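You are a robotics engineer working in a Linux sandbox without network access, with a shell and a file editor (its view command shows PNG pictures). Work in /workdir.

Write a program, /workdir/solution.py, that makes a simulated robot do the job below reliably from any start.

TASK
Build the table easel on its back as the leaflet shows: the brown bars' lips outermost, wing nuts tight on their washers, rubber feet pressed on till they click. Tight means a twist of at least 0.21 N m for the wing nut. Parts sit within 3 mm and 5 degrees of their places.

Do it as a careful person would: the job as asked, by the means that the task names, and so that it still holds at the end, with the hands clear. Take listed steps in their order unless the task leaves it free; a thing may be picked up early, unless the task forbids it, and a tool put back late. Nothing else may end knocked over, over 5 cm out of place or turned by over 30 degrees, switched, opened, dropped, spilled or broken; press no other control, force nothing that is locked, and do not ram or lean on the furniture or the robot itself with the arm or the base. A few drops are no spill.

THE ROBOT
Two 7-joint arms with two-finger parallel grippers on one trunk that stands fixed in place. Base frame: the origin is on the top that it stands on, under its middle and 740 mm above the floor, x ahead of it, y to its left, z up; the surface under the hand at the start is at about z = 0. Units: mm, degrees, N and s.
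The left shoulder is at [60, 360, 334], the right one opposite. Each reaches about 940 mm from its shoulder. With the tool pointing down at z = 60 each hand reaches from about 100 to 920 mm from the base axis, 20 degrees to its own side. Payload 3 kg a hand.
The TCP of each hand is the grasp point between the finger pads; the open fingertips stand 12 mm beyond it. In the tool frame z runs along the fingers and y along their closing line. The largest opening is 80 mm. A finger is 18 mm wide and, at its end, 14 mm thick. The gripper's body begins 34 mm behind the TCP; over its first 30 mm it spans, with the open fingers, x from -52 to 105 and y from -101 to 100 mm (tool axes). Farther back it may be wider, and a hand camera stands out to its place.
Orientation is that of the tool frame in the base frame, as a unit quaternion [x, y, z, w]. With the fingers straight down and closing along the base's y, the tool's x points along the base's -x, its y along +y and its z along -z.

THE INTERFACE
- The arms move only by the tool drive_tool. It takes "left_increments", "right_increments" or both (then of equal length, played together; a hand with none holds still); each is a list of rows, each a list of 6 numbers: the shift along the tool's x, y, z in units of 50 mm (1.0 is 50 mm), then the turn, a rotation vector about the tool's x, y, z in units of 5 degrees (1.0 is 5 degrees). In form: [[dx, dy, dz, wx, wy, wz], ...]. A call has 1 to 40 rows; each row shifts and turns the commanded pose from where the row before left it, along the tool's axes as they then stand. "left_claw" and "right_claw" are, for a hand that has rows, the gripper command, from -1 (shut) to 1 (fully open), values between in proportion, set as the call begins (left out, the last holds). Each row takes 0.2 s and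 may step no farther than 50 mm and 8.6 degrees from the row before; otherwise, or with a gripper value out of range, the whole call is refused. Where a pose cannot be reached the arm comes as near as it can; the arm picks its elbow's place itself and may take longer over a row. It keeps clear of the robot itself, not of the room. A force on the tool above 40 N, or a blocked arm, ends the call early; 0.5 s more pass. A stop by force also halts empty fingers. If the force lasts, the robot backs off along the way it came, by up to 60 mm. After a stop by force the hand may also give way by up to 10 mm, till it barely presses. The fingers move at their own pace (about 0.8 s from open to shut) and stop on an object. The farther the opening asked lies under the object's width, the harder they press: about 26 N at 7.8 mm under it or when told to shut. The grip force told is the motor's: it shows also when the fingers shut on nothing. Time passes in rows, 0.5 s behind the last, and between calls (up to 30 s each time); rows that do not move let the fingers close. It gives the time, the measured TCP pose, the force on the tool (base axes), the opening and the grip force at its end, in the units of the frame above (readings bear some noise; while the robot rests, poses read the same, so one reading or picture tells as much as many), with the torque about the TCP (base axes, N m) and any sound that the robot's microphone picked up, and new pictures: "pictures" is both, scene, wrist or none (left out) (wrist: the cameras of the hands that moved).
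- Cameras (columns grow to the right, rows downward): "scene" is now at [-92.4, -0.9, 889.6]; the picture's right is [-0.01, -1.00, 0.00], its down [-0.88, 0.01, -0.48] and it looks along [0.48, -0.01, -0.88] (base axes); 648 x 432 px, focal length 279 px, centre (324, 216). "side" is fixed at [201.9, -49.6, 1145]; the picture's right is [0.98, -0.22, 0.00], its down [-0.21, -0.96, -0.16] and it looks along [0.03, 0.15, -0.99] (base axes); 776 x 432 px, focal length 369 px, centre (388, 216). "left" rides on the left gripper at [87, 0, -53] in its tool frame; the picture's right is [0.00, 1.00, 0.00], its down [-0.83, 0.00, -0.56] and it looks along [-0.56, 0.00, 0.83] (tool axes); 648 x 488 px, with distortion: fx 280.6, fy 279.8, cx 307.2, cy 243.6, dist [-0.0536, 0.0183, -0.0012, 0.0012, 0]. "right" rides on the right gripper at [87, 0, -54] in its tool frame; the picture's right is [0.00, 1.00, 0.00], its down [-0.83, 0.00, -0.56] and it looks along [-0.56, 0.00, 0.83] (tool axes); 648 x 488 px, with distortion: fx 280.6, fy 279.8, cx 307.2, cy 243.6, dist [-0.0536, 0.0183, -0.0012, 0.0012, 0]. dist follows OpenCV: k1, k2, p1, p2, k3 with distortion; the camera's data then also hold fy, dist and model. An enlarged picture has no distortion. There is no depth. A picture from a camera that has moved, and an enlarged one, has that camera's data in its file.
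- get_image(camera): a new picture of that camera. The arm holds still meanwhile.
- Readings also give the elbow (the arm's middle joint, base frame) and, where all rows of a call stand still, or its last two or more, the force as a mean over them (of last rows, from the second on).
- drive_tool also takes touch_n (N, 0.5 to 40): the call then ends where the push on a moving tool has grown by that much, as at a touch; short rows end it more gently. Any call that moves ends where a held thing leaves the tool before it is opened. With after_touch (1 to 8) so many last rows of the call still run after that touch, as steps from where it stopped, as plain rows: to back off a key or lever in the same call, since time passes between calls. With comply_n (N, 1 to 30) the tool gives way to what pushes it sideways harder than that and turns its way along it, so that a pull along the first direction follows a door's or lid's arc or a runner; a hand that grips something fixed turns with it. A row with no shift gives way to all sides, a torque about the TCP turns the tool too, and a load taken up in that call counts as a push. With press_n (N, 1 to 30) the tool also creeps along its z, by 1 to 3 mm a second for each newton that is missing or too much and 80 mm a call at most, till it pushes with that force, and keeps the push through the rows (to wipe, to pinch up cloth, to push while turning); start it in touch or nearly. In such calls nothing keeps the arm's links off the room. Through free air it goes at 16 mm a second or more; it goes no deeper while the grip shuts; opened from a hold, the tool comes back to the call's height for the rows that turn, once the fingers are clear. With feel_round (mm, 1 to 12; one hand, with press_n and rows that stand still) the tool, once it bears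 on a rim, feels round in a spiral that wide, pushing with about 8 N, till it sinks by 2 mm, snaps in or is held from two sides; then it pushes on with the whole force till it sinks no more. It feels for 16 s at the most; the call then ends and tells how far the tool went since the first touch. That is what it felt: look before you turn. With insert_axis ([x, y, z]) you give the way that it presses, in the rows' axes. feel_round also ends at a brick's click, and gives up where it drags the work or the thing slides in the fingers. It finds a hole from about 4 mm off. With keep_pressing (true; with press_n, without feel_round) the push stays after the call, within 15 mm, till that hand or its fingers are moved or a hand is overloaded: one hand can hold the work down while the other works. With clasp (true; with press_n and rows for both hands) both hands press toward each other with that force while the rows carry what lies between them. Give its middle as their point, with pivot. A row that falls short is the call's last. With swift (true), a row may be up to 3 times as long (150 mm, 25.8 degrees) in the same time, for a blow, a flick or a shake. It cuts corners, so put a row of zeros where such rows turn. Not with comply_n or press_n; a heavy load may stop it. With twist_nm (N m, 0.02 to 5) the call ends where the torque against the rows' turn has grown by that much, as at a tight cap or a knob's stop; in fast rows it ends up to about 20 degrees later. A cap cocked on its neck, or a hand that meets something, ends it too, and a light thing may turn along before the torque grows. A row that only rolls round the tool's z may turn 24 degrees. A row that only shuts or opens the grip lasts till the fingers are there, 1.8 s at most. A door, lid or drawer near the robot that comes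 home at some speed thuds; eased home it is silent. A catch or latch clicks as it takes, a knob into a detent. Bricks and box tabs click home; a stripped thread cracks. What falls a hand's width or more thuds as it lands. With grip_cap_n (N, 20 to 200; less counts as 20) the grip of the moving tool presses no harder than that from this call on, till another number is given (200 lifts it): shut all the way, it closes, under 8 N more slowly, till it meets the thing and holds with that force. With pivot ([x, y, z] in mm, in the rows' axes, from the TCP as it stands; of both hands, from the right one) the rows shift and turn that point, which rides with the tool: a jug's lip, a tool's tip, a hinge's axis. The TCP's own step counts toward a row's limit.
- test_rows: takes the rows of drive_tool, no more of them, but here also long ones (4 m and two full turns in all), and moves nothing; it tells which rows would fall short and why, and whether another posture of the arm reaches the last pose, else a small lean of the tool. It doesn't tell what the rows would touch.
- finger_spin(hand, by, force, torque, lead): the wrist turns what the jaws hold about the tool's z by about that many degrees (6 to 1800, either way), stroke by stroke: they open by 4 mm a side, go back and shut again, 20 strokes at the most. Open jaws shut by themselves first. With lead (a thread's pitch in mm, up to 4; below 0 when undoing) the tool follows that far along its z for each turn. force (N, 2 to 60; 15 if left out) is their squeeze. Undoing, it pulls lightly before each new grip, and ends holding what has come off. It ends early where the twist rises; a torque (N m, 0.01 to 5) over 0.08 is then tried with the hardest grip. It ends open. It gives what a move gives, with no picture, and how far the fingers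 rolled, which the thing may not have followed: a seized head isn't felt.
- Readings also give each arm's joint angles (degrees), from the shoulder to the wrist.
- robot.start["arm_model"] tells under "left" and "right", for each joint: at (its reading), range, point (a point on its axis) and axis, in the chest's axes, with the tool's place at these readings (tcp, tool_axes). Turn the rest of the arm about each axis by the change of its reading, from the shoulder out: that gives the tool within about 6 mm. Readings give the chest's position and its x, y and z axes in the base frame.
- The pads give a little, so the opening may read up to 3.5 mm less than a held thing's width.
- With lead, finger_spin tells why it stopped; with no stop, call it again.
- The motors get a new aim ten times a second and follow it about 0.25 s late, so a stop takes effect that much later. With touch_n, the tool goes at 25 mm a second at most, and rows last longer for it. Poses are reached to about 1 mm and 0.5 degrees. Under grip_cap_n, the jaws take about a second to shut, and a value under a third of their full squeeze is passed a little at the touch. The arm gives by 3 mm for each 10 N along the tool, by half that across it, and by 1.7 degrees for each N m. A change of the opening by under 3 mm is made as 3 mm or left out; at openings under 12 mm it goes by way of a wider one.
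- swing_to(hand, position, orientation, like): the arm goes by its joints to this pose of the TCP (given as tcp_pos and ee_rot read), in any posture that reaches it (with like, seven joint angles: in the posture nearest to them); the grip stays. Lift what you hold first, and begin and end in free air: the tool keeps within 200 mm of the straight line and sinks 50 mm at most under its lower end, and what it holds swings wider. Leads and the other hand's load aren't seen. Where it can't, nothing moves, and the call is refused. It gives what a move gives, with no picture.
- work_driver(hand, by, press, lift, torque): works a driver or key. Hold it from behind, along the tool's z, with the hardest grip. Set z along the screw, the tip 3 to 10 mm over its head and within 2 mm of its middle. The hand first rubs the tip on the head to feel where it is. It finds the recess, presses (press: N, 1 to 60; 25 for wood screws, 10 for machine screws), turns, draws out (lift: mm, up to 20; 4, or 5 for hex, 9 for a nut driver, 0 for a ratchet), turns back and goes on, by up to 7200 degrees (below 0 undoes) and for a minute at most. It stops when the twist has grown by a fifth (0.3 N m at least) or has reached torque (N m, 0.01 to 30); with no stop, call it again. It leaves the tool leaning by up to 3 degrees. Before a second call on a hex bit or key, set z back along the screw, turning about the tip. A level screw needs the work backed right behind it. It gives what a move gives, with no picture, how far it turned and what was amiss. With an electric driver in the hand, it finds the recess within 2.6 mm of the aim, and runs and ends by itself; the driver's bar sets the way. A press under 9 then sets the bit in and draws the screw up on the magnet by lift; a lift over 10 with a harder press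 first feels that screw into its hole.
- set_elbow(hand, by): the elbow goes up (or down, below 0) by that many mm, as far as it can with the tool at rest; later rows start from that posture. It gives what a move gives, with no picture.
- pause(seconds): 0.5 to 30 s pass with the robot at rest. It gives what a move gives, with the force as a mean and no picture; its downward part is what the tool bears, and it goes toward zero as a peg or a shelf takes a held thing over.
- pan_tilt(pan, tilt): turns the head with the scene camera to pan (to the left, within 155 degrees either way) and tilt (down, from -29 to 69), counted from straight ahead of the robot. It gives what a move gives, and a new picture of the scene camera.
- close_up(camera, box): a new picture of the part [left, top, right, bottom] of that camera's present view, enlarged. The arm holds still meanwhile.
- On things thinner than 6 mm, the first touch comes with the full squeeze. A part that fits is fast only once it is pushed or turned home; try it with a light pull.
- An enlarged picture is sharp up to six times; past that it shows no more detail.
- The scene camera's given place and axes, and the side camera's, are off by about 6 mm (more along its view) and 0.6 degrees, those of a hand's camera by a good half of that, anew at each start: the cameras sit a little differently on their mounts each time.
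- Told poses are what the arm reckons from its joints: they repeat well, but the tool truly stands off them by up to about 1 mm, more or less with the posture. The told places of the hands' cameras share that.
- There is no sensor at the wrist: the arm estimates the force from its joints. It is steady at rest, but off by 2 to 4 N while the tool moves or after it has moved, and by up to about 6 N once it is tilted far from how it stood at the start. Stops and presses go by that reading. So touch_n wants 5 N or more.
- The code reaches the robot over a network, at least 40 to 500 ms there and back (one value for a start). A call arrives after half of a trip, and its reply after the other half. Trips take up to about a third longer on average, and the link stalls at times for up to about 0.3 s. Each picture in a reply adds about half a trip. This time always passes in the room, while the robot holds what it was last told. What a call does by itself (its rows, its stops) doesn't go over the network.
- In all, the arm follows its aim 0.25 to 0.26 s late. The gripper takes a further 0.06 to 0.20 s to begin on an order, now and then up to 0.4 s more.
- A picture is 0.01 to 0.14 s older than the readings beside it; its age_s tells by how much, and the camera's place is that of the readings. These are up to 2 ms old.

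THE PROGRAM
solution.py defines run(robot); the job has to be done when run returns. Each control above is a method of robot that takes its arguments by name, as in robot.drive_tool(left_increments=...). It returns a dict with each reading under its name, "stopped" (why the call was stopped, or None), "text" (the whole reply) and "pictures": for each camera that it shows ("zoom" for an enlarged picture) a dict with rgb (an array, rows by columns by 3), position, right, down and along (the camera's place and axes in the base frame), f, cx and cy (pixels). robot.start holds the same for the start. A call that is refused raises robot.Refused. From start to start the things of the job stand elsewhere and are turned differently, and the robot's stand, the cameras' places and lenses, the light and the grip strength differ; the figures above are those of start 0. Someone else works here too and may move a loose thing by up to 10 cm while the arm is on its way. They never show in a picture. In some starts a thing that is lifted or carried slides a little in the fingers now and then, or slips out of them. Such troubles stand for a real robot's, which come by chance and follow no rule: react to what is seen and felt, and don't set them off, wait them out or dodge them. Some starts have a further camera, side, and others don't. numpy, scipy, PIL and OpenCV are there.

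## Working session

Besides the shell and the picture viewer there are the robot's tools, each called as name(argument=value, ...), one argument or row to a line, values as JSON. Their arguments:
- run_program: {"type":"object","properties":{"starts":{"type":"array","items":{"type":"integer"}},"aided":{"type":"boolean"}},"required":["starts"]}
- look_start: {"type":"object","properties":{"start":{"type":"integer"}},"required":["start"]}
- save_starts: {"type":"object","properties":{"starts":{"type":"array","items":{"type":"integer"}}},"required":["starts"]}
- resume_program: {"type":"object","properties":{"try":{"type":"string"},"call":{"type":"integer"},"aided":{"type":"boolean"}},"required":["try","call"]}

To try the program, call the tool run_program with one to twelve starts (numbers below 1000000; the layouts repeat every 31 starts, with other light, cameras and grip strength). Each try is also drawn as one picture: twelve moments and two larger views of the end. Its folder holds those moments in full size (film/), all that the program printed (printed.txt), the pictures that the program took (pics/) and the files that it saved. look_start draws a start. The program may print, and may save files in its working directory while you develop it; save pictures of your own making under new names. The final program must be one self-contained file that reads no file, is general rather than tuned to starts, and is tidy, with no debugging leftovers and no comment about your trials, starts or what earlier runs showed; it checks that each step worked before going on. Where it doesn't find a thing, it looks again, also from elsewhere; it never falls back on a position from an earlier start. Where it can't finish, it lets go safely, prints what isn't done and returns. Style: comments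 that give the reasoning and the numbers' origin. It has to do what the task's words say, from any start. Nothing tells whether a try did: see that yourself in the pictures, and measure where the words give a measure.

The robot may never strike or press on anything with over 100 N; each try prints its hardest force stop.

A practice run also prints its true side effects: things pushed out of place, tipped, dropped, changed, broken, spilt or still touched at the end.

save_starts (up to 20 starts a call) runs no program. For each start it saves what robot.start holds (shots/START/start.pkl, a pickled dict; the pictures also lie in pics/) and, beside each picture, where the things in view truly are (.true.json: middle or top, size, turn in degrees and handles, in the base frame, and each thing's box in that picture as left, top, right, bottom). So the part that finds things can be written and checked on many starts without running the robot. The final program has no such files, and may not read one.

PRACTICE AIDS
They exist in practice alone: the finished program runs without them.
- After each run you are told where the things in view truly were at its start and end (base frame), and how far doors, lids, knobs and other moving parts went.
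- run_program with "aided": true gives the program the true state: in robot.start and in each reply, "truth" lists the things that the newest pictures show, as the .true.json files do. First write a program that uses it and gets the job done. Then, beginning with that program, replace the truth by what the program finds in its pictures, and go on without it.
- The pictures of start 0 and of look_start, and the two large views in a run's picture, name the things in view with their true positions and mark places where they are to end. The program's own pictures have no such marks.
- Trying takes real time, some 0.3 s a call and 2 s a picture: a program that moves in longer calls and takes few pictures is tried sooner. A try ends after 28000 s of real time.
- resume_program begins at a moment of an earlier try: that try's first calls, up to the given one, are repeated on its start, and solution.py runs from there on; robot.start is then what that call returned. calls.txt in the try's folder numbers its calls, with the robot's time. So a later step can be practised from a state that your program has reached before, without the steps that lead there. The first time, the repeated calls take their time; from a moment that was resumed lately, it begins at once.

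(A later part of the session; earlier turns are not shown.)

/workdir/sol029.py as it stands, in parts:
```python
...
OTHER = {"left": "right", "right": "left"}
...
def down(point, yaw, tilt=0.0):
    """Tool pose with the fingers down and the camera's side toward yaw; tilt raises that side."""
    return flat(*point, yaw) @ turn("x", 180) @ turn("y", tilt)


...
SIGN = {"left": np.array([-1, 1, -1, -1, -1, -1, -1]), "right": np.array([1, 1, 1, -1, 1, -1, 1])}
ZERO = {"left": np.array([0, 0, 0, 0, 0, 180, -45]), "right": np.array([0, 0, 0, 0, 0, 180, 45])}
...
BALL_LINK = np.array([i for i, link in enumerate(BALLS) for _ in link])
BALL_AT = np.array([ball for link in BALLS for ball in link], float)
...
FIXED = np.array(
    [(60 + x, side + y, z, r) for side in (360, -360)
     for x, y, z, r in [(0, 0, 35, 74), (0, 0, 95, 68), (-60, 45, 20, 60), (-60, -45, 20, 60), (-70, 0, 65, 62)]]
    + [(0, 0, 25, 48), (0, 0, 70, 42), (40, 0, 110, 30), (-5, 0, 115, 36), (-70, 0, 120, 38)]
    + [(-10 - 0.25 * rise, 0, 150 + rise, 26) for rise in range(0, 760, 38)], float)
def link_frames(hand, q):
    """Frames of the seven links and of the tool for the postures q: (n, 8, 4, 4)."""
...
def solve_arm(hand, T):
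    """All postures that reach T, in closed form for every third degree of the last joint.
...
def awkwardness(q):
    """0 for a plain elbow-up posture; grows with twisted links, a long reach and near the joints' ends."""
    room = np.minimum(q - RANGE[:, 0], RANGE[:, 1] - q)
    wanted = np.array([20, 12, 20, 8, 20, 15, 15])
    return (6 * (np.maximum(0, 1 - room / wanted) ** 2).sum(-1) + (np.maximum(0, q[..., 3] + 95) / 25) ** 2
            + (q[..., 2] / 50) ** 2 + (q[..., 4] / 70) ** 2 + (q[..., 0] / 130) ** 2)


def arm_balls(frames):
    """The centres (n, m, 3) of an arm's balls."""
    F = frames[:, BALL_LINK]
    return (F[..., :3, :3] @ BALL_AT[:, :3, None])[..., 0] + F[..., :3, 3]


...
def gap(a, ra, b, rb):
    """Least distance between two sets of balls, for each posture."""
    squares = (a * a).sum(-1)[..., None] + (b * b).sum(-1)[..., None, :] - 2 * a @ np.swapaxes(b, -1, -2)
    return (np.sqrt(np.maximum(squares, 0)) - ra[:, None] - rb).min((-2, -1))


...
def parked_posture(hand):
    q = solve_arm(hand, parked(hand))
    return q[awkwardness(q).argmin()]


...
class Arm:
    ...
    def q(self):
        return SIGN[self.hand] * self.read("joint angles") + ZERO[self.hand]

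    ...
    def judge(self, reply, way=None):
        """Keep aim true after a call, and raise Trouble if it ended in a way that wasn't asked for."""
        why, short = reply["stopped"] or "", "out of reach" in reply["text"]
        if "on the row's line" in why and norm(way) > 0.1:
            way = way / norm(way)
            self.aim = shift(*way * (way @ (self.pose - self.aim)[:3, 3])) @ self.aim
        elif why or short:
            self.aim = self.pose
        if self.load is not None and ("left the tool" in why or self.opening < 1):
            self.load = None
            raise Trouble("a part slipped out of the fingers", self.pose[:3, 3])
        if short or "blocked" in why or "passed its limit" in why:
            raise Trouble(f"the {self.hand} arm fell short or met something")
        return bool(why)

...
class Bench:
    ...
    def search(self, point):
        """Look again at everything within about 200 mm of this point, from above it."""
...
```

```bash
cd /workdir && cat ex/log.py dbg.py dry.py t9.py t14.py mp.py lay.py build.py; ls ex runs | head -120; nproc; free -g
```

```text
import pickle,time,traceback
np.set_printoptions(precision=2,suppress=True,linewidth=200)
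LOG=open('log.txt','w'); VIEWS=[]; STATE=dict(n=0,t=0,truth=[],level=1)
def note(*a,level=1):
    if level<=STATE['level']: print('%d %.0f'%(STATE['n'],STATE['t']),*a,file=LOG,flush=True)
def tag(view,name,**k):
    VIEWS.append(dict(name=name,n=view.n,tool=view.tool,T=view.T,opening=view.opening,mat=view.mat,f=view.f,centre=view.centre,hiders=list(view.hiders),**k))
_init=View.__init__
def _new(self,*a): _init(self,*a); self.n=STATE['n']
View.__init__=_new
class Spy:
    def __init__(s,r): s.r=r; s.start=r.start; s.Refused=r.Refused; s.f=open('spy.txt','w'); STATE['truth']+=r.start.get('truth',[])
    def __getattr__(s,name):
        def f(**k):
            short={a:('%dx'%len(b) if 'increments' in a else np.round(b,2).tolist() if isinstance(b,(list,float)) else b) for a,b in k.items()}
            try: r=getattr(s.r,name)(**k)
            except s.r.Refused as e:
                STATE['n']+=1; print(STATE['n'],name,short,'REFUSED',e,file=s.f,flush=True); raise
            STATE['n']+=1; STATE['t']=r.get('t',STATE['t']); STATE['truth']+=r.get('truth',[])
            h=[h for h in HANDS if any(h in str(x) for x in list(k)+[k.get('hand'),k.get('camera')])]
            extra=[l for l in r['text'].split('\n') if not l.startswith(('left_','right_','t:','chest','head pan'))]
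            print(STATE['n'],'%.1f'%STATE['t'],name,short,*['| %s p%s F%s M%s o%s q%s'%(x[0],r.get(x+'_tcp_pos'),r.get(x+'_force'),r.get(x+'_wrist_torque'),r.get(x+'_opening'),np.round(r.get(x+'_joint angles',[])).astype(int).tolist()) for x in h],' / '.join(extra)[:400] if name!='close_up' else '',file=s.f,flush=True)
            return r
        return f
_sv=Bench.survey
def _survey(self):
    _sv(self)
    if 'extra' not in STATE: STATE['extra']=dict(parts=[(p.kind,p.T.copy(),p.score) for p in self.parts],heights=self.room.heights[::4,::4].copy(),tall=self.room.tall,table=self.table[::4,::4].copy())
Bench.survey=_survey
_run=globals().get('run')
def run(robot):
    t=time.process_time()
    try: (globals().get('main') or _run)(Spy(robot))
    except Exception: note(traceback.format_exc())
    note('END cpu %.0f'%(time.process_time()-t))
    pickle.dump(dict(views=VIEWS,truth=STATE['truth'],extra=STATE.get('extra')),open('views.pkl','wb')); print('\n'*3000)
import pickle,glob,json,os,time
exec(''.join(open(f).read() for f in sorted(glob.glob('src/*.py'))))
np.set_printoptions(precision=2,suppress=True,linewidth=200)
def overlay(view,items,k=1,reach=1.0):
    im=cv2.resize(view.rgb.astype(np.uint8)[...,::-1].copy(),None,fx=k,fy=k,interpolation=cv2.INTER_CUBIC)
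    for shape,T in items:
        P,found,n,sc,w=find_edges(view,shape,T,reach)
        for p,f,ww in zip(view.project(carry(T,P)),found,w):
            cv2.circle(im,tuple(((p+.5)*k*8-4).astype(int)),8,(0,0,255) if ww>.3 else (255,0,255),-1,cv2.LINE_AA,3)
    return im
def grid(ims,cols,out='pics/a.png',w=None):
    if w: ims=[cv2.resize(i,(w,w*3//4),interpolation=cv2.INTER_AREA) for i in ims]
    ims=list(ims)
    while len(ims)%cols: ims.append(ims[0]*0)
    cv2.imwrite(out,np.vstack([np.hstack(ims[i:i+cols]) for i in range(0,len(ims),cols)]))


LEVEL=1
def note(*a,level=1):
    if level<=LEVEL: print(*a)
def tag(*a,**k): pass
@lru_cache(None)
def pic_index(folder):
    calls=[l.split() for l in open(folder+'/calls.txt')]; ns=[int(c[0]) for c in calls if c[3]=='close_up']
    return dict(zip(ns,sorted(glob.glob(folder+'/pics/*_zoom.png'),key=lambda f:int(os.path.basename(f).split('_')[0]))))
def pic_of(d,folder):
    return pic_index(folder)[d['n']]
KIND={'frame':'frame','leg':'leg','mast':'mast','ledge':'ledge','bar':'bar','washer':'washer','nut':'nut','foot':'foot','board':'board'}
def true_parts(s):
    import lay
    return [(t['name'].split()[-1],np.array(t['centre']),t['yaw'],t['tilt']) for t in lay.truth(s%31) if t['name'].split()[-1] in KIND]
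def view_of(d,folder):
    v=View.__new__(View); v.rgb=cv2.imread(pic_of(d,folder))[...,::-1].astype(np.float32); v.size=np.array(v.rgb.shape[1::-1])
    for k in ('tool','T','opening','mat','f','centre'): setattr(v,k,d[k])
    v.hiders=[carry(v.tool,s) for s in hand_solids(v.opening)]; v.inked=lru_cache(None)(lambda name: v.ink(cv2.GaussianBlur(v.rgb,(0,0),0.8),name)); v.d=d; v.hiders=d.get('hiders',v.hiders)
    return v
def load(run,s):
    folder='runs/%03d_start%d'%(run,s); c=pickle.load(open(folder+'/views.pkl','rb')); c['folder']=folder; return c
def old_views(s):
    c=pickle.load(open(f'runs/023_start{s}/cap.pkl','rb')); FX=pickle.load(open('seat023.pkl','rb')); out=[]
    for d in c['survey']:
        T=d['told']; pic=dict(rgb=d['rgb'],f=d['f'][0],cx=d['centre'][0]+.5,cy=d['centre'][1]+.5,right=T[:3,0],down=T[:3,1],along=T[:3,2])
        v=View(pic,d['tool'][:3,3],d['opening'],MOUNT@FX[s,d['hand']],None); v.who=d['hand']; out.append(v)
    for v in out: v.mat=mat_colour([u for u in out if u.who==v.who][-1].rgb)
    return out
import dbg,sys,lay,traceback
from dbg import *
EV=[]
def nt(*a,level=1):
    if a[0] in('fetch','move','TROUBLE'): EV.append(a)
dbg.note=nt
class Fake:
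    class Refused(Exception): pass
    def __init__(s):
        s.q={h:parked_posture(h) for h in HANDS}; s.o={h:80. for h in HANDS}; s.start=s.reply(); s.start['pictures']={h:None for h in HANDS}; s.n=dict(rows=0,swing=0)
    def reply(s,text=''):
        r=dict(stopped=None,text=text)
        for h in HANDS:
            T=link_frames(h,s.q[h])[0,7]; r.update({h+'_tcp_pos':T[:3,3],h+'_ee_rot':Rotation.from_matrix(T[:3,:3]).as_quat(),h+'_joint angles':(s.q[h]-ZERO[h])*SIGN[h],h+'_opening':s.o[h]})
        return r
    def pause(s,**k): return s.reply()
    def drive_tool(s,**k):
        h='left' if 'left_increments' in k else 'right'; T=link_frames(h,s.q[h])[0,7]; P=[]
        for r in k[h+'_increments']: T=T@twist(np.array(r)*(50,50,50,5,5,5)); P.append(T)
        p=glide(h,s.q[h],P+[T,T]); s.n['rows']+=len(P)
        if h+'_claw' in k: s.o[h]=max((k[h+'_claw']+1)*40,15)
        if ((p[-1]<RANGE[:,0])|(p[-1]>RANGE[:,1])).any():
            EV.append(('TROUBLE','limit %s %s'%(s.q[h].round(),p[-2].round()))); q=s.q[h]
            for B in P:
                Q=solve_arm(h,B)
                if not len(Q) or abs(Q-q).max(1).min()>40: s.q[h]=q; return s.reply('out of reach')
                q=Q[abs(Q-q).max(1).argmin()]
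            p=[q]
        s.q[h]=p[-1]; return s.reply()
    def swing_to(s,hand,like,**k): s.q[hand]=np.array(like)*SIGN[hand]+ZERO[hand]; s.n['swing']+=1; return s.reply()
Bench.locate=lambda *a: None
Bench.search=lambda *a: None
def close_on(self,arm,tool,width): arm.go(tool); arm.grip(0)
Handler.close_on=close_on
def simple(self,job,way):
    arm=job.arms[way.plan.hand]
    if isinstance(self,Tighten):
        h=job.hold(job.frame,way.holder); plan=next(iter(self.strokes(job.site(),arm.hand,h.q)),None)
        if not plan: raise Trouble('no room to turn')
        arm.travel(job.bench.space(),plan); arm.go(*plan.poses[1:]); h.let_go(); h.rise(56); EV.append(('fetch','T',arm.hand,0,'%.1f %.1f'%(plan.cost,way.holder.cost))); return
    arm.travel(job.bench.space(),way.plan)
    if way.holder: arm.anchored=True; h=job.hold(job.frame,way.holder)
    arm.go(*way.plan.poses[1:]); arm.let_go(); arm.rise(55)
    if way.holder: h.let_go(); h.rise(56)
for c in (Lay,Thread,Tighten,Press): c.carry_out=simple
def surveyed(i):
    for f in sorted(glob.glob('runs/*/views.pkl'),reverse=True):
        if int(f.split('start')[1].split('/')[0])%31==i and int(f[5:8])>=28:
            e=pickle.load(open(f,'rb'))['extra']
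            if e: return [Part(k,SHAPES[k],T,sc) for k,T,sc in e['parts']],Space(e['heights'].repeat(4,0).repeat(4,1),e['tall']),e['table'].repeat(4,0).repeat(4,1)
def setup(i):
    r=Fake(); job=Job(r); s=surveyed(i)
    job.bench.parts,job.bench.room,job.bench.table=s or (*scene(i),np.ones(MAP_SIZE,np.uint8)); job.bench.survey=lambda: None
    return r,job
def scene(i):
    tr=lay.truth(i); parts=[]; tall=[np.array([(-1,0,0,710.)])]
    for t in tr:
        k=t['name'].split()[-1]; c=np.array(t['centre']); yaw=t['yaw']
        if k=='leaflet': tall.append(ConvexHull(carry(flat(*c[:2],0,yaw+90 if np.cos(np.radians(yaw+90))>0 else yaw-90)@shift(-96.5),TENT)).equations)
        if k not in KIND: continue
        r=np.eye(4)
        if k=='nut' and t['tilt']>30: r=RESTS[k][1 if t['tilt']>80 else 2]
        if k=='foot' and t['tilt']>30: r=RESTS[k][1]
        if k=='leg': yaw-=0
        z={'washer':17,'board':0}.get(k,9 if k in('nut','foot') and c[2]>15 else 0)
        parts.append(Part(k,SHAPES[k],flat(*c[:2],z,yaw+180*(k=='ledge'))@SHAPES[k].resting(r)))
    W=[p for p in parts if p.kind=='washer']; parts=[p for p in parts if p.kind!='board']
    if len(W)<4: W=[Part('washer',SHAPES['washer'],flat(242,y,17,90)) for y in(-92,-144,-196,-248)]; parts=[p for p in parts if p.kind!='washer']+W; EV.append(('madeup',))
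    m=np.mean([w.T[:3,3] for w in W],0); parts.append(Part('board',SHAPES['board'],flat(*m[:2],0,heading(W[0].T[:,0])+180)@shift(0,48)))
    for k,n in(('nut',4),('foot',2)):
        for j in range(n-sum(p.kind==k for p in parts)): parts.append(Part(k,SHAPES[k],flat(420+40*j,m[1]-200-50*(k=='nut'),0))); EV.append(('madeup',))
    if len(tall)==1: tall.append(ConvexHull(carry(flat(485,max([m[1]+250]+[p.middle[1]+270 for p in parts if p.middle[0]>440 and p.kind in('nut','bar','foot','ledge') and p.middle[1]<m[1]+250])),TENT)).equations)
    my=[p for p in parts if p.kind=='mast'][0].middle[1]
    room=Space(None,tall).plus([np.array(block(215,320,my+45,my+200,0,22))]+[lathe([(75,0),(75,60)],shift(45,y)) for y in(360,-360)])
    return parts,room
if __name__=='__main__':
  for i in map(int,sys.argv[1:]):
    EV.clear(); t0=time.time(); r,job=setup(i)
    try: tr=job.build(); job.stand_back()
    except Exception: tr=' '.join(traceback.format_exc().splitlines()[-3:])
    print(i,'done',job.done,tr,'cpu %.0f'%(time.time()-t0),r.n,' '.join({'fetch':lambda a:a[2][0]+('' if max(map(float,a[4].replace("costs","").split()[-2:]))<4 else "!"),'move':lambda a:'[%s %s %d,%d,%d]'%(a[1],a[2][0],*a[3][:2],a[4]),'TROUBLE':lambda a:'<%s>'%a[1],'madeup':lambda a:'?'}[a[0]](a) for a in EV),flush=True)
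from t4 import *
r,job=setup(int(sys.argv[1])); kind=sys.argv[2]
job.bench.parts=[p for p in job.bench.parts if p.kind not in('mast','leg','ledge','bar') or p.kind==kind]; space=job.bench.space()
for part in job.bench.of_kind(kind):
    P=list(job.picks(part)); print(part.middle.round(),round(heading(part.T[:,0])),len(P),[(p.plan.hand[0],round(np.degrees(np.arcsin(p.grasp.tool[2,0]))),round(float(p.plan.cost),1)) for p in P[:4]])
    if len(P)<2:
      for g in grasps(part):
        if g.opening-g.width<10: continue
        hr=space.headroom(raised(g.tool,1),hand_points(round(g.opening)))[0]; s=''
        for h in HANDS:
            q=solve_arm(h,g.tool)
            if not len(q): s+=' '+h[0]+'-'; continue
            q=q[awkwardness(q).argsort()]; a=space.admits(h,q); s+=' %s%.1f%s'%(h[0],awkwardness(q[0]),why(space,h,q[:1]))+('(%.1f)'%awkwardness(q[a][0]) if a.any() else '')
        print('    yaw %d tilt %d room %d'%(heading(g.tool[:,1])+90,np.degrees(np.arcsin(g.tool[2,0])),hr),s)
from dbg import *
import sys
ims=[]
for a in sys.argv[2:]:
    s,*ks=map(int,a.split(':')); c=load(int(sys.argv[1]),s); S=[d for d in c['views'] if d['name']=='station']
    for k in ks:
        v=view_of(S[k],c['folder']); im=v.rgb.astype(np.uint8)[...,::-1].copy()
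        for ink,blob in clues(v,[]):
            cs,_=cv2.findContours(blob,0,1); cv2.drawContours(im,cs,-1,{'wood':(0,0,255),'brass':(0,255,255),'black':(255,0,255),'steel':(255,255,0),'board':(255,0,0)}[ink],1)
        cv2.putText(im,'%d:%d'%(s,k),(5,20),0,.7,(255,255,255),2); ims.append(im)
grid(ims,3,w=500)
from dbg import *
import sys,lay
ims=[]
for d in sys.argv[1:]:
    e=pickle.load(open(d+'/views.pkl','rb'))['extra']; i=int(d.split('start')[1])%31
    H=e['heights']; g=np.dstack([*np.indices(H.shape)])*4+MAP_CORNER; P=np.dstack([g,np.full(H.shape,5)])
    im=np.zeros(H.shape+(3,),np.uint8); im[e['table']>0]=(40,90,40); im[H>0]=np.dstack([80+H//2]*3)[H>0]
    im[Space(None,e['tall']).off_tall(P)<0]//=2; im[...,0][Space(None,e['tall']).off_tall(P)<0]+=110
    px=lambda p:(np.array(p)[...,:2]-MAP_CORNER)[...,::-1]/4
    for k,T,s in e['parts']:
        for so in SHAPES[k].at(T): cv2.polylines(im,[cv2.convexHull(px(so).astype(np.int32))],True,(0,220,255) if s>SURE else (255,0,255))
    for t in lay.truth(i):
        if 'leaflet' in t['name']: cv2.circle(im,tuple(px(t['centre']).astype(int)),4,(255,255,255),-1)
    im=np.ascontiguousarray(im[::-1,::-1][10:,50:-40]); cv2.putText(im,d[-3:]+' L%d'%i,(2,12),0,.45,(255,255,255)); ims.append(im)
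while len(ims)%3: ims.append(ims[0]*0)
cv2.imwrite('pics/a.png',np.vstack([np.hstack(ims[j:j+3]) for j in range(0,len(ims),3)]))
import pickle,json,glob,numpy as np,cv2
def truth(i):
    out=[]
    for f in glob.glob(f'shots/{i}/pics/*.true.json'):
        for t in json.load(open(f))['things']:
            if 'yaw' not in t: print('NOYAW',i,t); continue
            if not any(o['name']==t['name'] and o['centre']==t['centre'] for o in out): out.append(t)
    return out
if __name__=='__main__':
    ims=[]
    for i in range(31):
        s=pickle.load(open(f'shots/{i}/start.pkl','rb'))
        T=truth(i)
        print(i,list(s['pictures']),'head' if 'head pan, tilt' in s else '',np.round(s['left_tcp_pos']),np.round(s['right_tcp_pos']))
        print('    ',' | '.join(f"{t['name'].split()[-1]} {t['centre'][0]:.0f},{t['centre'][1]:.0f},{t['centre'][2]:.0f} y{t['yaw']:.0f}"+(f" t{t['tilt']}" if t['tilt'] and 'leg' not in t['name'] else '') for t in sorted(T,key=lambda t:t['name'])))
        im=np.full((330,480,3),255,np.uint8)
        P=lambda x,y:(int(240-y*0.27),int(270-x*0.33*0.82))
        for t in T:
            sx,sy,sz=t['size']
            if t['name']=='easel leg': sx,sy=266,18
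            a=np.radians(t['yaw']);c=np.array(t['centre'][:2])
            R=np.array([[np.cos(a),-np.sin(a)],[np.sin(a),np.cos(a)]])
            pts=np.array([P(*(c+R@np.array([u*sx/2,v*sy/2]))) for u,v in((1,1),(1,-1),(-1,-1),(-1,1))])
            col={'frame':(0,0,255),'leg':(0,150,200),'mast':(0,150,0),'nut':(0,200,200),'foot':(0,0,0),'board':(255,0,0),'leaflet':(150,150,150)}.get(t['name'].split()[-1],(30,60,120))
            cv2.polylines(im,[pts],True,col,1)
            cv2.line(im,P(*c),P(*(c+R@np.array([sx/2,0]))),col,1)
        for y in(360,-360): cv2.circle(im,P(60,y),22,(100,100,100),1)
        cv2.circle(im,P(0,0),12,(0,0,0),1)
        cv2.putText(im,str(i),(10,30),0,1,(255,0,0),2)
        ims.append(im[50:310])
        cv2.putText(ims[-1],str(i),(10,30),0,1,(255,0,0),2)
    ims.append(ims[0]*0)
    cv2.imwrite('pics/lay.png',np.vstack([np.hstack(ims[i:i+4]) for i in range(0,32,4)]))
import sys,glob
parts=[f for f in sorted(glob.glob('src/*.py'))]
extra=[a for a in sys.argv[1:] if not a.startswith('-')]
text=''.join(open(f).read() for f in parts+extra)
if not extra: text=''.join(l for l in text.splitlines(True) if not l.rstrip().endswith('#DBG'))
open('solution.py','w').write(text)
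ex:
base.py
cap.py
e1.py
e2.py
e3.py
e4.py
e5.py
fix0.py
h.py
kin.py
log.py
p1.py
p2.py
p3.py
p4.py
p5.py
p6.py
p7.py
r1.py
sk.py
sv.py

runs:
003_start0
004_start0
005_start11
005_start15
005_start25
005_start5
006_start0
007_start0
008_start0
009_start0
010_start0
011_start0
012_start0
013_start0
014_start0
015_start0
016_start0
017_start0
018_start0
019_start0
020_start0
021_start0
022_start0
022_start31
023_start0
023_start1
023_start10
023_start11
023_start2
023_start3
023_start4
023_start5
023_start6
023_start7
023_start8
023_start9
024_start11
024_start14
024_start15
024_start16
024_start28
024_start5
024_start7
024_start8
025_start5
026_start38
026_start39
026_start42
026_start46
026_start52
026_start59
027_start124
028_start124
028_start130
029_start124
029_start125
029_start128
029_start129
029_start131
029_start132
029_start133
029_start136
029_start138
029_start145
029_start149
029_start152
030_start129
2
               total        used        free      shared  buff/cache   available
Mem:               3           0           3           0           0           3
Swap:              0           0           0
```

```bash
cd /workdir && for s in 124 125 128 129 131 132 133 136 138 145 149 152; do echo "== $s"; grep -h "left the tool" runs/029_start$s/spy.txt | cut -c1-230; done; echo; grep -E "STEP|TROUBLE|move|RESULT" runs/029_start124/log.txt | cut -c1-100 | awk '{printf "%s; ", $0}'; wc -l runs/029_start124/spy.txt; grep -c close_up runs/029_start124/spy.txt
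```

```text
== 124
== 125
== 128
== 129
111 146.8 drive_tool {'left_increments': '38x'} | l p[189.5, 0.9, 221.7] F[0.9, 0.1, -0.7] M[-0.09, -0.13, -0.08] o0.0 q[29, -25, 43, 156, 24, 46, -130] left joints allow a turn about the tool's z of: [90.0, -250.0] / stopped in r
== 131
== 132
== 133
138 196.3 drive_tool {'right_increments': '13x'} | r p[391.2, -202.3, 75.5] F[-0.6, 1.1, -0.6] M[-0.01, -0.12, -0.02] o0.0 q[61, 7, -31, 161, 17, 13, -77] right joints allow a turn about the tool's z of: [230.0, -140.0] / stopped 
== 136
112 182.6 drive_tool {'right_increments': '25x'} | r p[302.1, 268.9, 78.9] F[-0.4, 0.8, -0.2] M[-0.03, -0.01, 0.05] o0.0 q[56, 42, 14, 98, -14, 42, 24] right joints allow a turn about the tool's z of: [120.0, -250.0] / stopped in 
135 229.6 drive_tool {'right_increments': '30x'} | r p[262.4, 113.6, 159.6] F[-0.6, -0.1, -0.6] M[-0.08, -0.01, 0.03] o0.0 q[12, 17, 54, 134, -23, 38, -94] right joints allow a turn about the tool's z of: [220.0, -140.0] / heard: 
== 138
241 368.5 drive_tool {'left_increments': '3x'} | l p[250.5, 79.9, 75.9] F[-0.4, -1.0, -0.4] M[0.06, 0.0, -0.05] o0.0 q[23, 4, 30, 166, -9, 11, 62] left joints allow a turn about the tool's z of: [310.0, -60.0] / stopped in row 3 (
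477 747.8 drive_tool {'left_increments': '3x'} | l p[250.3, 40.5, 75.3] F[0.3, 0.1, -1.7] M[-0.22, 0.04, -0.02] o0.0 q[54, 7, 4, 160, -3, 13, -58] left joints allow a turn about the tool's z of: [200.0, -230.0] / stopped in row 3 
== 145
== 149
== 152

48 54 STEP mast; 48 54 move frame right [275.  40.   0.] 59.99999999999999; 86 134 STEP first leg; 109 168 STEP second leg; 130 198 STEP ledge; 155 238 STEP top bar; 174 266 STEP washer 1; 199 309 STEP washer 2; 225 339 STEP washer 3; 251 373 STEP washer 4; 280 414 STEP nut 1; 280 414 move frame left [300. 160.   0.] 59.99999999999999; 319 489 STEP tightening nut 1; 456 718 STEP nut 2; 459 728 TROUBLE the right arm found no way; 459 728 STEP nut 2; 460 732 TROUBLE the right arm found no way; 460 732 STEP nut 2; 461 736 TROUBLE the right arm found no way; 461 736 STEP nut 2; 462 739 TROUBLE the right arm found no way; 462 739 STEP nut 2; 462 739 move frame left [300.  80.   0.] 59.99999999999999; 475 774 TROUBLE the left arm fell short or met something; 481 787 STEP nut 2; 511 829 STEP tightening nut 2; 520 852 TROUBLE the right arm fell short or met something; 522 855 STEP tightening nut 2; 531 874 TROUBLE the right arm fell short or met something; 533 878 STEP tightening nut 2; 542 898 TROUBLE the right arm fell short or met something; 544 901 STEP tightening nut 2; 553 921 TROUBLE the right arm fell short or met something; 555 925 STEP tightening nut 2; 555 925 move frame left [300.  80.   0.] 59.99999999999999; 718 1202 TROUBLE the nut 2 did not come tight on its washer; 720 1204 STEP tightening nut 2; 747 1242 STEP nut 3; 772 1281 STEP tightening nut 3; 911 1503 STEP nut 4; 936 1543 STEP tightening nut 4; 1087 1784 TROUBLE the nut 4 did not come tight on its washer; 1089 1786 STEP tightening nut 4; 1132 1846 STEP foot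 1; 1132 1846 move frame left [300.  80.   0.] 119.99999999999999; 1185 1938 TROUBLE the right arm fell short or met something; 1197 1966 STEP foot 1; 1238 2021 STEP foot 2; 1238 2021 move frame left [275.  80.   0.] 90.0; 1302 2129 RESULT 19 19 None; 1302 runs/029_start124/spy.txt
127
```

```bash
cd /workdir && awk '$1>=100 && $1<=165' runs/029_start136/log.txt | cut -c1-120 | grep -v "^.* tent" | head -40; echo; grep -E "STEP|TROUBLE|move|RESULT" runs/029_start131/log.txt | cut -c1-100 | awk '{printf "%s; ", $0}' | cut -c1-2500; echo;  grep -E "STEP|TROUBLE|move|RESULT" runs/029_start132/log.txt | cut -c1-100 | awk '{printf "%s; ", $0}' | cut -c1-3000
```

```text
102 162 laid first leg [ 0.62  0.16  0.53  0.02 -0.02 -0.02] 0.8 0.84
102 162 STEP second leg
102 162 fetch second leg right [275.5  338.37   6.  ] costs 0.8 1.7 0.3
106 171 locate leg 0.71 [-4.26  1.62  0.  ] 0
109 177 grip 17.0 18 [0.2  0.41 0.1 ]
112 183 TROUBLE a part slipped out of the fingers
119 198 clue wood [264.5  260.97   0.  ] 134 leg 0.89
124 198 STEP second leg
124 198 fetch second leg right [265.03 259.29   6.  ] costs 0.0 0.9 0.2
129 215 locate leg 0.79 [-2.81  1.88 -0.  ] 0
132 221 grip 17.0 18 [ 0.52 -0.08 -0.2 ]
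135 230 TROUBLE a part slipped out of the fingers
141 244 clue wood [260.54  52.11   0.  ] 187 frame 0.84
142 244 clue wood [250.96 107.5    0.  ] 83 leg 0.51
145 244 clue brass [ 313.14 -235.46    9.  ] 15 nut 0.85
145 244 STEP second leg
151 258 clue black [307.33 558.41   0.  ] 12 foot 0.72
164 274 clue wood [258.63  39.7    0.  ] 182 frame 0.85
165 274 clue wood [251.09 105.06   0.  ] 83 leg 0.51

51 46 STEP mast; 73 75 STEP first leg; 97 115 STEP second leg; 117 148 STEP ledge; 139 183 STEP top bar; 158 209 STEP washer 1; 158 209 move frame left [325.  80.   0.] -59.99999999999999; 203 306 STEP washer 2; 228 355 STEP washer 3; 252 385 STEP washer 4; 274 419 STEP nut 1; 299 469 STEP tightening nut 1; 438 690 STEP nut 2; 438 690 move frame left [300. 120.   0.] 180.0; 462 751 TROUBLE the nut lies otherwise than it seemed; 462 751 STEP nut 2; 490 799 TROUBLE the nut 2 is not on its stud; 497 812 STEP nut 2; 530 856 STEP tightening nut 2; 672 1084 STEP nut 3; 672 1084 move frame right [225. 200.   0.] -120.00000000000001; 689 1118 TROUBLE the right arm found no way; 689 1118 STEP nut 3; 690 1122 TROUBLE the right arm found no way; 690 1122 STEP nut 3; 691 1126 TROUBLE the right arm found no way; 691 1126 STEP nut 3; 702 1140 TROUBLE the right arm fell short or met something; 704 1142 STEP nut 3; 704 1142 move frame right [300. 320.   0.] -90.00000000000001; 720 1181 TROUBLE the right arm found no way; 720 1181 STEP nut 3; 721 1184 TROUBLE the right arm found no way; 721 1184 STEP nut 3; 731 1196 TROUBLE the right arm fell short or met something; 732 1196 STEP nut 3; 733 1202 TROUBLE the right arm fell short or met something; 739 1212 RESULT 13 19 the right arm fell short or met something; 

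48 47 STEP mast; 48 47 move frame right [275.  40.   0.] -149.99999999999997; 87 117 STEP first leg; 106 146 STEP second leg; 166 227 STEP ledge; 190 262 STEP top bar; 213 293 STEP washer 1; 239 322 STEP washer 2; 266 354 STEP washer 3; 302 401 STEP washer 4; 306 405 TROUBLE the washer lies otherwise than it seemed; 307 406 STEP washer 4; 311 410 TROUBLE the washer was not where it had been; 321 424 STEP washer 4; 348 465 STEP nut 1; 370 497 STEP tightening nut 1; 479 666 STEP nut 2; 503 698 STEP tightening nut 2; 625 894 STEP nut 3; 634 909 TROUBLE the nut was not where it had been; 641 916 STEP nut 3; 667 962 STEP tightening nut 3; 786 1157 STEP nut 4; 786 1157 move frame left [275.   0.   0.] 150.0; 830 1230 STEP tightening nut 4; 936 1401 TROUBLE the left arm fell short or met something; 940 1406 STEP tightening nut 4; 960 1434 TROUBLE the fingers came down on a nut's wing; 964 1440 STEP tightening nut 4; 979 1464 TROUBLE the fingers came down on a nut's wing; 983 1470 STEP tightening nut 4; 1000 1494 TROUBLE the fingers came down on a nut's wing; 1004 1499 STEP tightening nut 4; 1004 1499 move frame left [300.   0.   0.] 90.0; 1045 1573 TROUBLE the fingers came down on a nut's wing; 1049 1578 STEP tightening nut 4; 1074 1611 STEP foot 1; 1074 1611 move frame left [275.   0.   0.] 150.0; 1126 1692 STEP foot 2; 1126 1692 move frame left [275.   0.   0.] 90.0; 1141 1714 move frame left [275.  40.   0.] 90.0; 1155 1732 move frame left [275.   0.   0.] 90.0; 1169 1749 move frame left [275.  40.   0.] 90.0; 1183 1767 TROUBLE no foot could be reached; 1185 1769 STEP foot 2; 1185 1769 move frame left [275.   0.   0.] 90.0; 1199 1786 move frame left [275.  40.   0.] 90.0; 1213 1803 move frame left [275.   0.   0.] 90.0; 1227 1821 TROUBLE no foot could be reached; 1229 1823 STEP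 foot 2; 1229 1823 move frame left [275.  40.   0.] 90.0; 1243 1840 move frame left [275.   0.   0.] 90.0; 1257 1858 move frame left [275.  40.   0.] 90.0; 1271 1875 TROUBLE no foot could be reached; 1273 1877 STEP foot 2; 1273 1877 move frame left [275.   0.   0.] 90.0; 1287 1894 move frame left [275.  40.   0.] 90.0; 1301 1912 move frame left [275.   0.   0.] 90.0; 1315 1929 TROUBLE no foot could be reached; 1317 1931 STEP foot 2; 1317 1931 move frame left [275.  40.   0.] 90.0; 1331 1948 move frame left [275.   0.   0.] 90.0; 1345 1968 move frame left [275.  40.   0.] 90.0; 1359 1985 move frame left [275.   0.   0.] 90.0; 1371 2001 TROUBLE the left arm fell short or met something; 1375 2012 TROUBLE the left arm fell short or met something; 1379 2018 TROUBLE the left arm fell short or met something; 1385 2027 STEP foot 2; 1385 2027 move frame left [275.   0.   0.] 90.0; 1399 2048 move frame left [275.  40.   0.] 90.0; 1413 2066 move frame left [275.   0.   0.] 90.0; 1425 2080 TROUBLE the left arm fell short or met something; 1432 2101 RESULT 18 19 the left arm fell short or met something; 
```

```bash
cd /workdir && cat sh.py && python sh.py 29 136 141 142 164 165 w=500
```

```text
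# python sh.py RUN START n1 n2 ... : tagged views with the fitted edges (red) ; -0 prefix shows the expected pose
from dbg import *
import sys
c=load(int(sys.argv[1]),int(sys.argv[2])); ims=[]
for a in sys.argv[3:]:
    if a.startswith('w='): continue
    n=int(a.strip('er')); D=[d for d in c['views'] if d['n']==n]; d=D[0]; v=view_of(d,c['folder']); items=[]
    for d in D:
        if 'kind' in d and 'r' not in a:
            T=d['T0'] if 'e' in a or d['T1'] is None else d['T1']
            sh=SHAPES[d['kind']] if d['kind']!='frame' else [easel(k) for k in range(20) if len(easel(k).solids)==d['count']][0]
            items.append((sh,T))
    im=overlay(v,items); cv2.putText(im,'%s %s %.2f'%(a,d['name'],d.get('score',0)),(8,28),0,.9,(0,255,255),2); ims.append(im)
w=[int(a[2:]) for a in sys.argv if a.startswith('w=')]
grid(ims,min(len(ims),3 if len(ims)!=4 else 2),w=w[0] if w else 480)
```

View /workdir/pics/a.png

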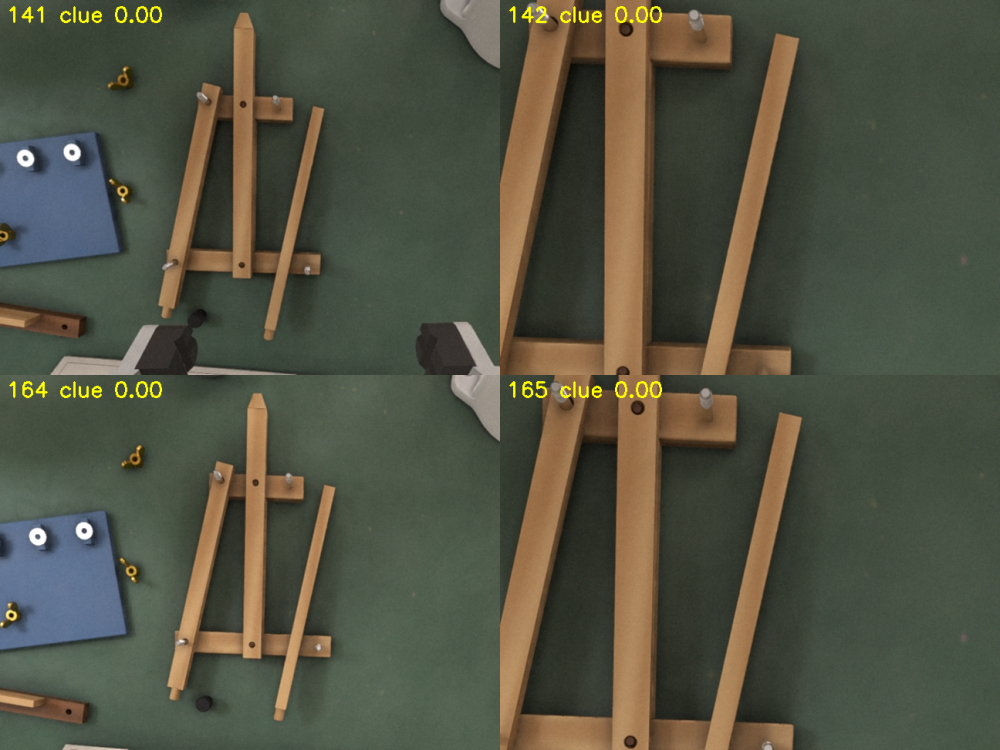

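```bash
cd /workdir && cat > t15.py <<'E'
from dbg import *
import re,sys,collections
for d in sorted(glob.glob('runs/%03d_start*'%int(sys.argv[1]))):
    Q={}; seen=collections.Counter()
    for l in open(d+'/spy.txt'):
        for m in re.finditer(r'\| (\w) p(\[.*?\]).*? q(\[.*?\])',l):
            h='left' if m[1]=='l' else 'right'; q=np.array(eval(m[3]))
            if len(q): Q[h]=SIGN[h]*q+ZERO[h]; last=h; p=m[2]
        why=None
        if 'REFUSED' in l:
            why='REF '+l.split('REFUSED')[1][:75]; h=last='left' if "'left'" in l else 'right'; m=re.search(r"'like': (\[.*?\])",l); q=SIGN[h]*np.array(eval(m[1]))+ZERO[h]
        elif 'out of reach' in l: h=last; q=Q[h]; why=l[l.index('out of reach'):][13:110]
        elif 'passed its limit' in l or 'blocked' in l: h=last; q=Q[h]; why='FORCE'
        if why:
            key=(h,tuple((q/8).round()))
            seen[key]+=1
            if seen[key]>1: continue
            b=arm_balls(link_frames(h,q)); r=BALL_AT[:,3]; o=arm_balls(link_frames(OTHER[h],Q.get(OTHER[h],parked_posture(OTHER[h]))))
            root,mov,out=BALL_LINK<2,BALL_LINK>1,BALL_LINK>3
            print(d[-3:],l.split()[0],h[0],link_frames(h,q)[0,7,:3,3].round().astype(int),q.round().astype(int),'aw%.1f own%d fix%d oth%d'%(awkwardness(q),gap(b[:,out],r[out],b[:,root],r[root])[0],gap(b[:,mov],r[mov],FIXED[:,:3],FIXED[:,3])[0],gap(b[:,mov],r[mov],o,r)[0]),why.strip())
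E
python t15.py 29 | sed 's/  */ /g' | cut -c1-215
```

```text
124 475 l [302 81 15] [ -48 20 0 -158 5 178 22] aw0.1 own100 fix169 oth340 FORCE
124 520 r [ 230 -166 210] [ 46 -36 8 -170 -3 122 -33] aw1.7 own75 fix162 oth68 approached as far as the arm can: row 25 (row 25: the arm would meet the other arm; short by 7.0
124 531 r [ 225 -156 198] [ 48 -33 8 -170 -3 125 -37] aw1.7 own75 fix153 oth69 approached as far as the arm can: row 26 (row 26: the arm would meet the other arm; short by 10.
124 1167 r [ 309 -128 84] [ -60 42 63 -167 -45 175 -18] aw2.3 own26 fix143 oth445 REF it found no way there; nothing moved
124 1171 r [ 411 -161 149] [ -60 23 62 -165 -56 200 -44] aw2.4 own26 fix145 oth493 REF it found no way there; nothing moved
124 1185 r [ 310 -131 22] [ -39 44 44 -163 -37 186 -27] aw1.1 own68 fix122 oth100 FORCE
125 365 l [ 247 -164 55] [ -66 29 -4 -125 4 154 19] aw0.3 own157 fix117 oth109 FORCE
125 380 l [ 247 -170 61] [ -63 29 -7 -124 7 153 15] aw0.3 own159 fix116 oth105 FORCE
128 192 r [ 438 -653 222] [ -5 -1 -47 -144 -104 189 52] aw3.1 own127 fix283 oth551 REF it found no way there; nothing moved
128 305 l [ 287 -450 68] [-76 68 3 -56 3 143 120] aw2.8 own202 fix71 oth21 REF it found no way there; nothing moved
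131 697 r [ 166 -203 69] [ 25 16 -5 -163 -132 202 -135] aw4.1 own36 fix25 oth385 REF it found no way there; nothing moved
131 702 r [ 180 -193 75] [ 15 14 7 -161 -138 200 -126] aw4.0 own47 fix40 oth398 approached as far as the arm can: row 15 (row 15: the arm would meet the robot's body; short by
131 731 r [ 173 -191 76] [ 26 14 -2 -161 -136 202 -131] aw4.2 own49 fix41 oth382 approached as far as the arm can: row 4 (row 4: the arm would meet the robot's body; short by 16
131 733 r [ 180 -185 76] [ 102 13 -6 -167 119 199 -136] aw3.6 own43 fix36 oth266 approached as far as the arm can: row 24 (row 24: the arm would meet the robot's body; short by
132 936 l [212 76 62] [ 62 -9 -135 -166 -42 170 -31] aw7.9 own45 fix63 oth100 FORCE
132 1371 l [272 0 12] [ -28 27 -22 -146 47 167 -49] aw0.7 own123 fix99 oth257 FORCE
132 1375 l [284 10 10] [ -32 26 -17 -147 41 169 92] aw0.5 own121 fix139 oth270 FORCE
132 1379 l [289 4 14] [ -31 26 -18 -146 42 168 91] aw0.5 own123 fix145 oth266 FORCE
132 1425 l [282 1 15] [ -44 24 -9 -148 26 171 -34] aw0.3 own119 fix107 oth260 FORCE
```

```bash
cd /workdir && cat sp; ./sp 29 124 473 475 260; ./sp 29 124 516 520 330;  ./sp 29 124 1182 1185 300; ./sp 29 132 934 936 330; ./sp 29 132 1368 1372 300; ./sp 29 132 956 960 250; awk '$1>=940 && $1<=980' runs/029_start132/log.txt | cut -c1-120
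```

```text
#!/bin/bash
# sp RUN START from to [width]
awk -v a=$3 -v b=$4 '$1>=a && $1<=b' runs/$1_start$2/spy.txt | sed -e "s/_increments//; s/drive_tool //; s/'//g; s/the commanded pose is now the measured one//; s/[a-z]* joints allow a turn about the tools z of: \[[^]]*\]//; s/, /,/g; s/\.0\([],]\)/\1/g" | cut -c1-${5:-230}
940 1406 STEP tightening nut 4
947 1415 locate frame 0.78 [-0.   -0.24  0.  ] 0
950 1419 grip 17.3 18.5 [-0.05 -0.07  0.3 ]
957 1429 on stud nut 4 [ 0.46  0.84 -0.07  0.    0.   22.33] 0.89
960 1434 TROUBLE the fingers came down on a nut's wing
964 1440 STEP tightening nut 4
969 1448 locate frame 0.79 [-0.02  0.05  0.  ] 0
972 1452 grip 17.3 18.5 [-0.23 -0.02  0.1 ]
976 1460 on stud nut 4 [ 0.35  0.63  0.    0.    0.   22.31] 0.90
979 1464 TROUBLE the fingers came down on a nut's wingawk: fatal: cannot open file `runs/29_start124/spy.txt' for reading: No such file or directory
awk: fatal: cannot open file `runs/29_start124/spy.txt' for reading: No such file or directory
awk: fatal: cannot open file `runs/29_start124/spy.txt' for reading: No such file or directory
awk: fatal: cannot open file `runs/29_start132/spy.txt' for reading: No such file or directory
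awk: fatal: cannot open file `runs/29_start132/spy.txt' for reading: No such file or directory
awk: fatal: cannot open file `runs/29_start132/spy.txt' for reading: No such file or directory
```

```bash
cd /workdir && ./sp 029 124 474 475 260; ./sp 029 124 519 520 330;  ./sp 029 124 1183 1185 300; ./sp 029 132 934 936 330; ./sp 029 132 1369 1371 300; ./sp 029 132 958 960 250; python sh.py 29 132 957 976 w=400
```

```text
474 771.7 {left: 1x} | l p[299.9,81.4,49.3] F[0.8,-0.3,-2.7] M[-0.01,0.06,-0.02] o21.5 q[46,12,2,160,-4,8,-68] 
475 774.4 {touch_n: 7,left: 10x} | l p[300.1,81.4,14] F[1.3,-0.4,1.7] M[0.07,0.42,-0.05] o21.7 q[48,20,0,158,-5,2,-67]  / stops so far: 1,the hardest at 40 N / stopped in row 10 (left hand): the force on the tool passed its limit at 40 N (the readings are from
519 845.9 {left_claw: -1,left: 1x} | l p[389.6,-17.4,27.8] F[0.1,0.2,0.4] M[0.12,0.11,-0.05] o19.2 q[25,35,23,120,-17,49,15]  / stops so far: 1,the hardest at 40 N
520 851.6 {right: 40x} | r p[230.3,-168.1,208.8] F[-0.7,-0.8,-0.8] M[0.04,-0.05,0.02] o20.5 q[46,-36,8,170,-3,58,-78] right hand out of reach,approached as far as the arm can: row 25 (row 25: the arm would meet the other arm; short by 7.0 mm and 3.0 degrees) /  / stops so far: 1,the hardest at 40 N
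1183 1936.5 pause {seconds: 0.6} stops so far: 1,the hardest at 40 N
1184 1936.5 close_up {camera: right,box: [204,271,419,433]} | r pNone FNone MNone oNone q[] 
1185 1937.7 {right: 3x} | r p[311.6,-125.7,25.3] F[-1.4,2.1,3.9] M[-0.35,-0.29,-0.07] o16.1 q[-39,44,44,163,-37,-6,-72]  / stops so far: 2,the hardest at 40 N / stopped in row 2 (right hand): the force on the tool passed its limit at 40 N (the readings are from after the stop); 
934 1399.0 {left: 5x} | l p[217.5,76.3,83.4] F[0,1.5,-1.1] M[-0.13,0.05,-0.08] o18.2 q[-48,1,107,169,-6,11,19] 
935 1399.7 {left: 1x} | l p[216.1,76.3,79.9] F[-0.4,0.9,-1.7] M[-0.08,0.06,0.07] o18.2 q[-46,-1,109,169,8,10,9] 
936 1401.4 {touch_n: 7,left: 6x} | l p[215.5,75.8,62.4] F[-1.1,1,3.4] M[0.06,0.19,0.03] o18.2 q[-62,-9,135,166,42,10,-14]  / stops so far: 1,the hardest at 40 N / stopped in row 6 (left hand): the force on the tool passed its limit at 40 N (the readings are from after the stop); 
1369 1997.6 {left: 2x} | l p[275.1,-0.7,76] F[1,1.3,-4.8] M[0.05,0.19,0.09] o21.8 q[15,16,38,151,-30,19,-10]  / stops so far: 1,the hardest at 40 N
1370 1998.4 {left: 1x} | l p[274.7,-0.9,49.6] F[1.2,-0.1,-3] M[0.05,0.06,0.15] o21.8 q[21,20,31,149,-38,17,-3]  / stops so far: 1,the hardest at 40 N
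1371 2001.1 {touch_n: 7,left: 10x} | l p[274.6,-0.3,14.4] F[0.7,-0.9,-4.6] M[0.25,0.14,0.05] o21.8 q[28,27,22,146,-47,13,4]  / stops so far: 2,the hardest at 40 N / stopped in row 10 (left hand): the force on the tool passed its limit at 40 N (the readings are from after the stop); 
958 1430.8 {left: 6x} | l p[217.6,77.4,89.7] F[0.1,0.6,-0.3] M[0.04,0.03,0.11] o18.2 q[88,-2,-28,170,-5,12,41]  / stops so far: 1,the hardest at 40 N
959 1432.3 {left: 1x} | l p[215.9,76.6,79.6] F[-0.6,1.4,0.9] M[-0.1,0.1,0.11] o18.2 q[89,0,-28,169,1,10,37]  / stops so far: 1,the hardest at 40 N
960 1434.0 {touch_n: 7,left: 6x} | l p[216.6,75.1,62] F[-0.6,0.9,1.9] M[-0.08,0.12,0.09] o18.2 q[93,6,-25,168,22,7,22]  / stops so far: 1,the hardest at 40 N / stopped in row 6 (left hand): the force on the tool changed by as much as was asked; the c
```

View /workdir/pics/a.png

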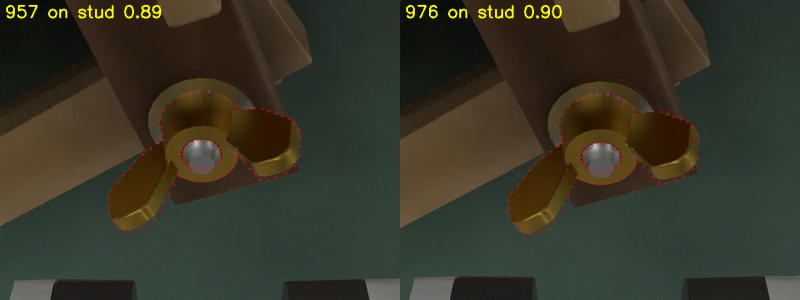

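```bash
cd /workdir && cat > t16.py <<'E'
from dbg import *
import re,sys
def sig(q):
    F=link_frames('left',q); ax=F[:,:7,:3,2]; J=np.concatenate([np.cross(ax,F[:,7:,:3,3]-F[:,:7,:3,3])/200,ax],-1)
    return np.linalg.svd(J,compute_uv=False)[:,-1]
rows=[]
for d in sorted(glob.glob('runs/029_start*')):
    for l in open(d+'/spy.txt'):
        m=re.search(r'\| (\w) p(\[.*?\]).*? q(\[.*?\])',l)
        if m and 'touch_n' in l:
            h='left' if m[1]=='l' else 'right'; q=SIGN[h]*np.array(eval(m[3]))+ZERO[h]
            rows.append((sig(q)[0],'passed its limit' in l,d[-3:],l.split()[0],q,eval(m[2])))
s=np.array([r[0] for r in rows]); print(len(s),np.percentile(s,[0,1,5,10,25,50,75,100]))
for r in rows:
    if r[1]: print(round(r[0],2),r[2:],(s<r[0]).mean().round(2))
for q in ([-39,44,44,-163,-37,186,-27],[15,14,7,-161,-138,200,-126],[46,-36,8,-170,-3,122,-33]): print(q,sig(q))
print('by radius')
for r in (200,250,300,350,400,500,600,700,760,790):
    Q=solve_arm('right',down((60+r*.7,-360+r*.7,14),225)); 
    if len(Q): q=Q[awkwardness(Q).argmin()]; print(r,q.round(),sig(q),sig(Q).max())
E
python t16.py
```

```text
714 [0.02 0.1  0.12 0.14 0.17 0.22 0.34 0.59]
0.21 ('124', '475', array([ -48,   20,    0, -158,    5,  178,   22]), [300.1, 81.4, 14.0]) 0.47
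0.11 ('132', '936', array([  62,   -9, -135, -166,  -42,  170,  -31]), [215.5, 75.8, 62.4]) 0.03
0.23 ('132', '1371', array([ -28,   27,  -22, -146,   47,  167,  -49]), [274.6, -0.3, 14.4]) 0.56
0.23 ('132', '1375', array([ -32,   26,  -17, -147,   41,  169,   92]), [282.9, 4.6, 14.3]) 0.53
0.23 ('132', '1379', array([ -31,   26,  -18, -146,   42,  168,   91]), [283.7, 3.6, 14.1]) 0.56
0.24 ('132', '1425', array([ -44,   24,   -9, -148,   26,  171,  -34]), [275.6, -0.6, 14.1]) 0.59
[-39, 44, 44, -163, -37, 186, -27] [0.28]
[15, 14, 7, -161, -138, 200, -126] [0.17]
[46, -36, 8, -170, -3, 122, -33] [0.63]
by radius
200 [   1.   19.   20. -166. -124.  172.  144.] [0.16] 0.35269037062227476
250 [  10.   19.   14. -162. -106.  175.  129.] [0.12] 0.47228830386614007
300 [  43.   18.   13. -167.   43.  186.   12.] [0.12] 0.5248956837385117
350 [  44.   19.   -0. -162.   -4.  181.   48.] [0.2] 0.5501694964778665
400 [  43.   22.    1. -153.   -4.  175.   48.] [0.23] 0.5866779568158013
500 [  42.   29.    2. -135.   -4.  165.   48.] [0.34] 0.44398240568273906
600 [  42.   39.    3. -115.   -4.  154.   48.] [0.46] 0.5063603578878191
700 [ 41.  52.   4. -89.  -5. 141.  48.] [0.44] 0.4589174687364028
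760 [ 45.  62.  -0. -68.   0. 130.  45.] [0.32] 0.3380453580324145
790 [ 45.  71.  -0. -51.   0. 122.  45.] [0.21] 0.21053626089515937
```

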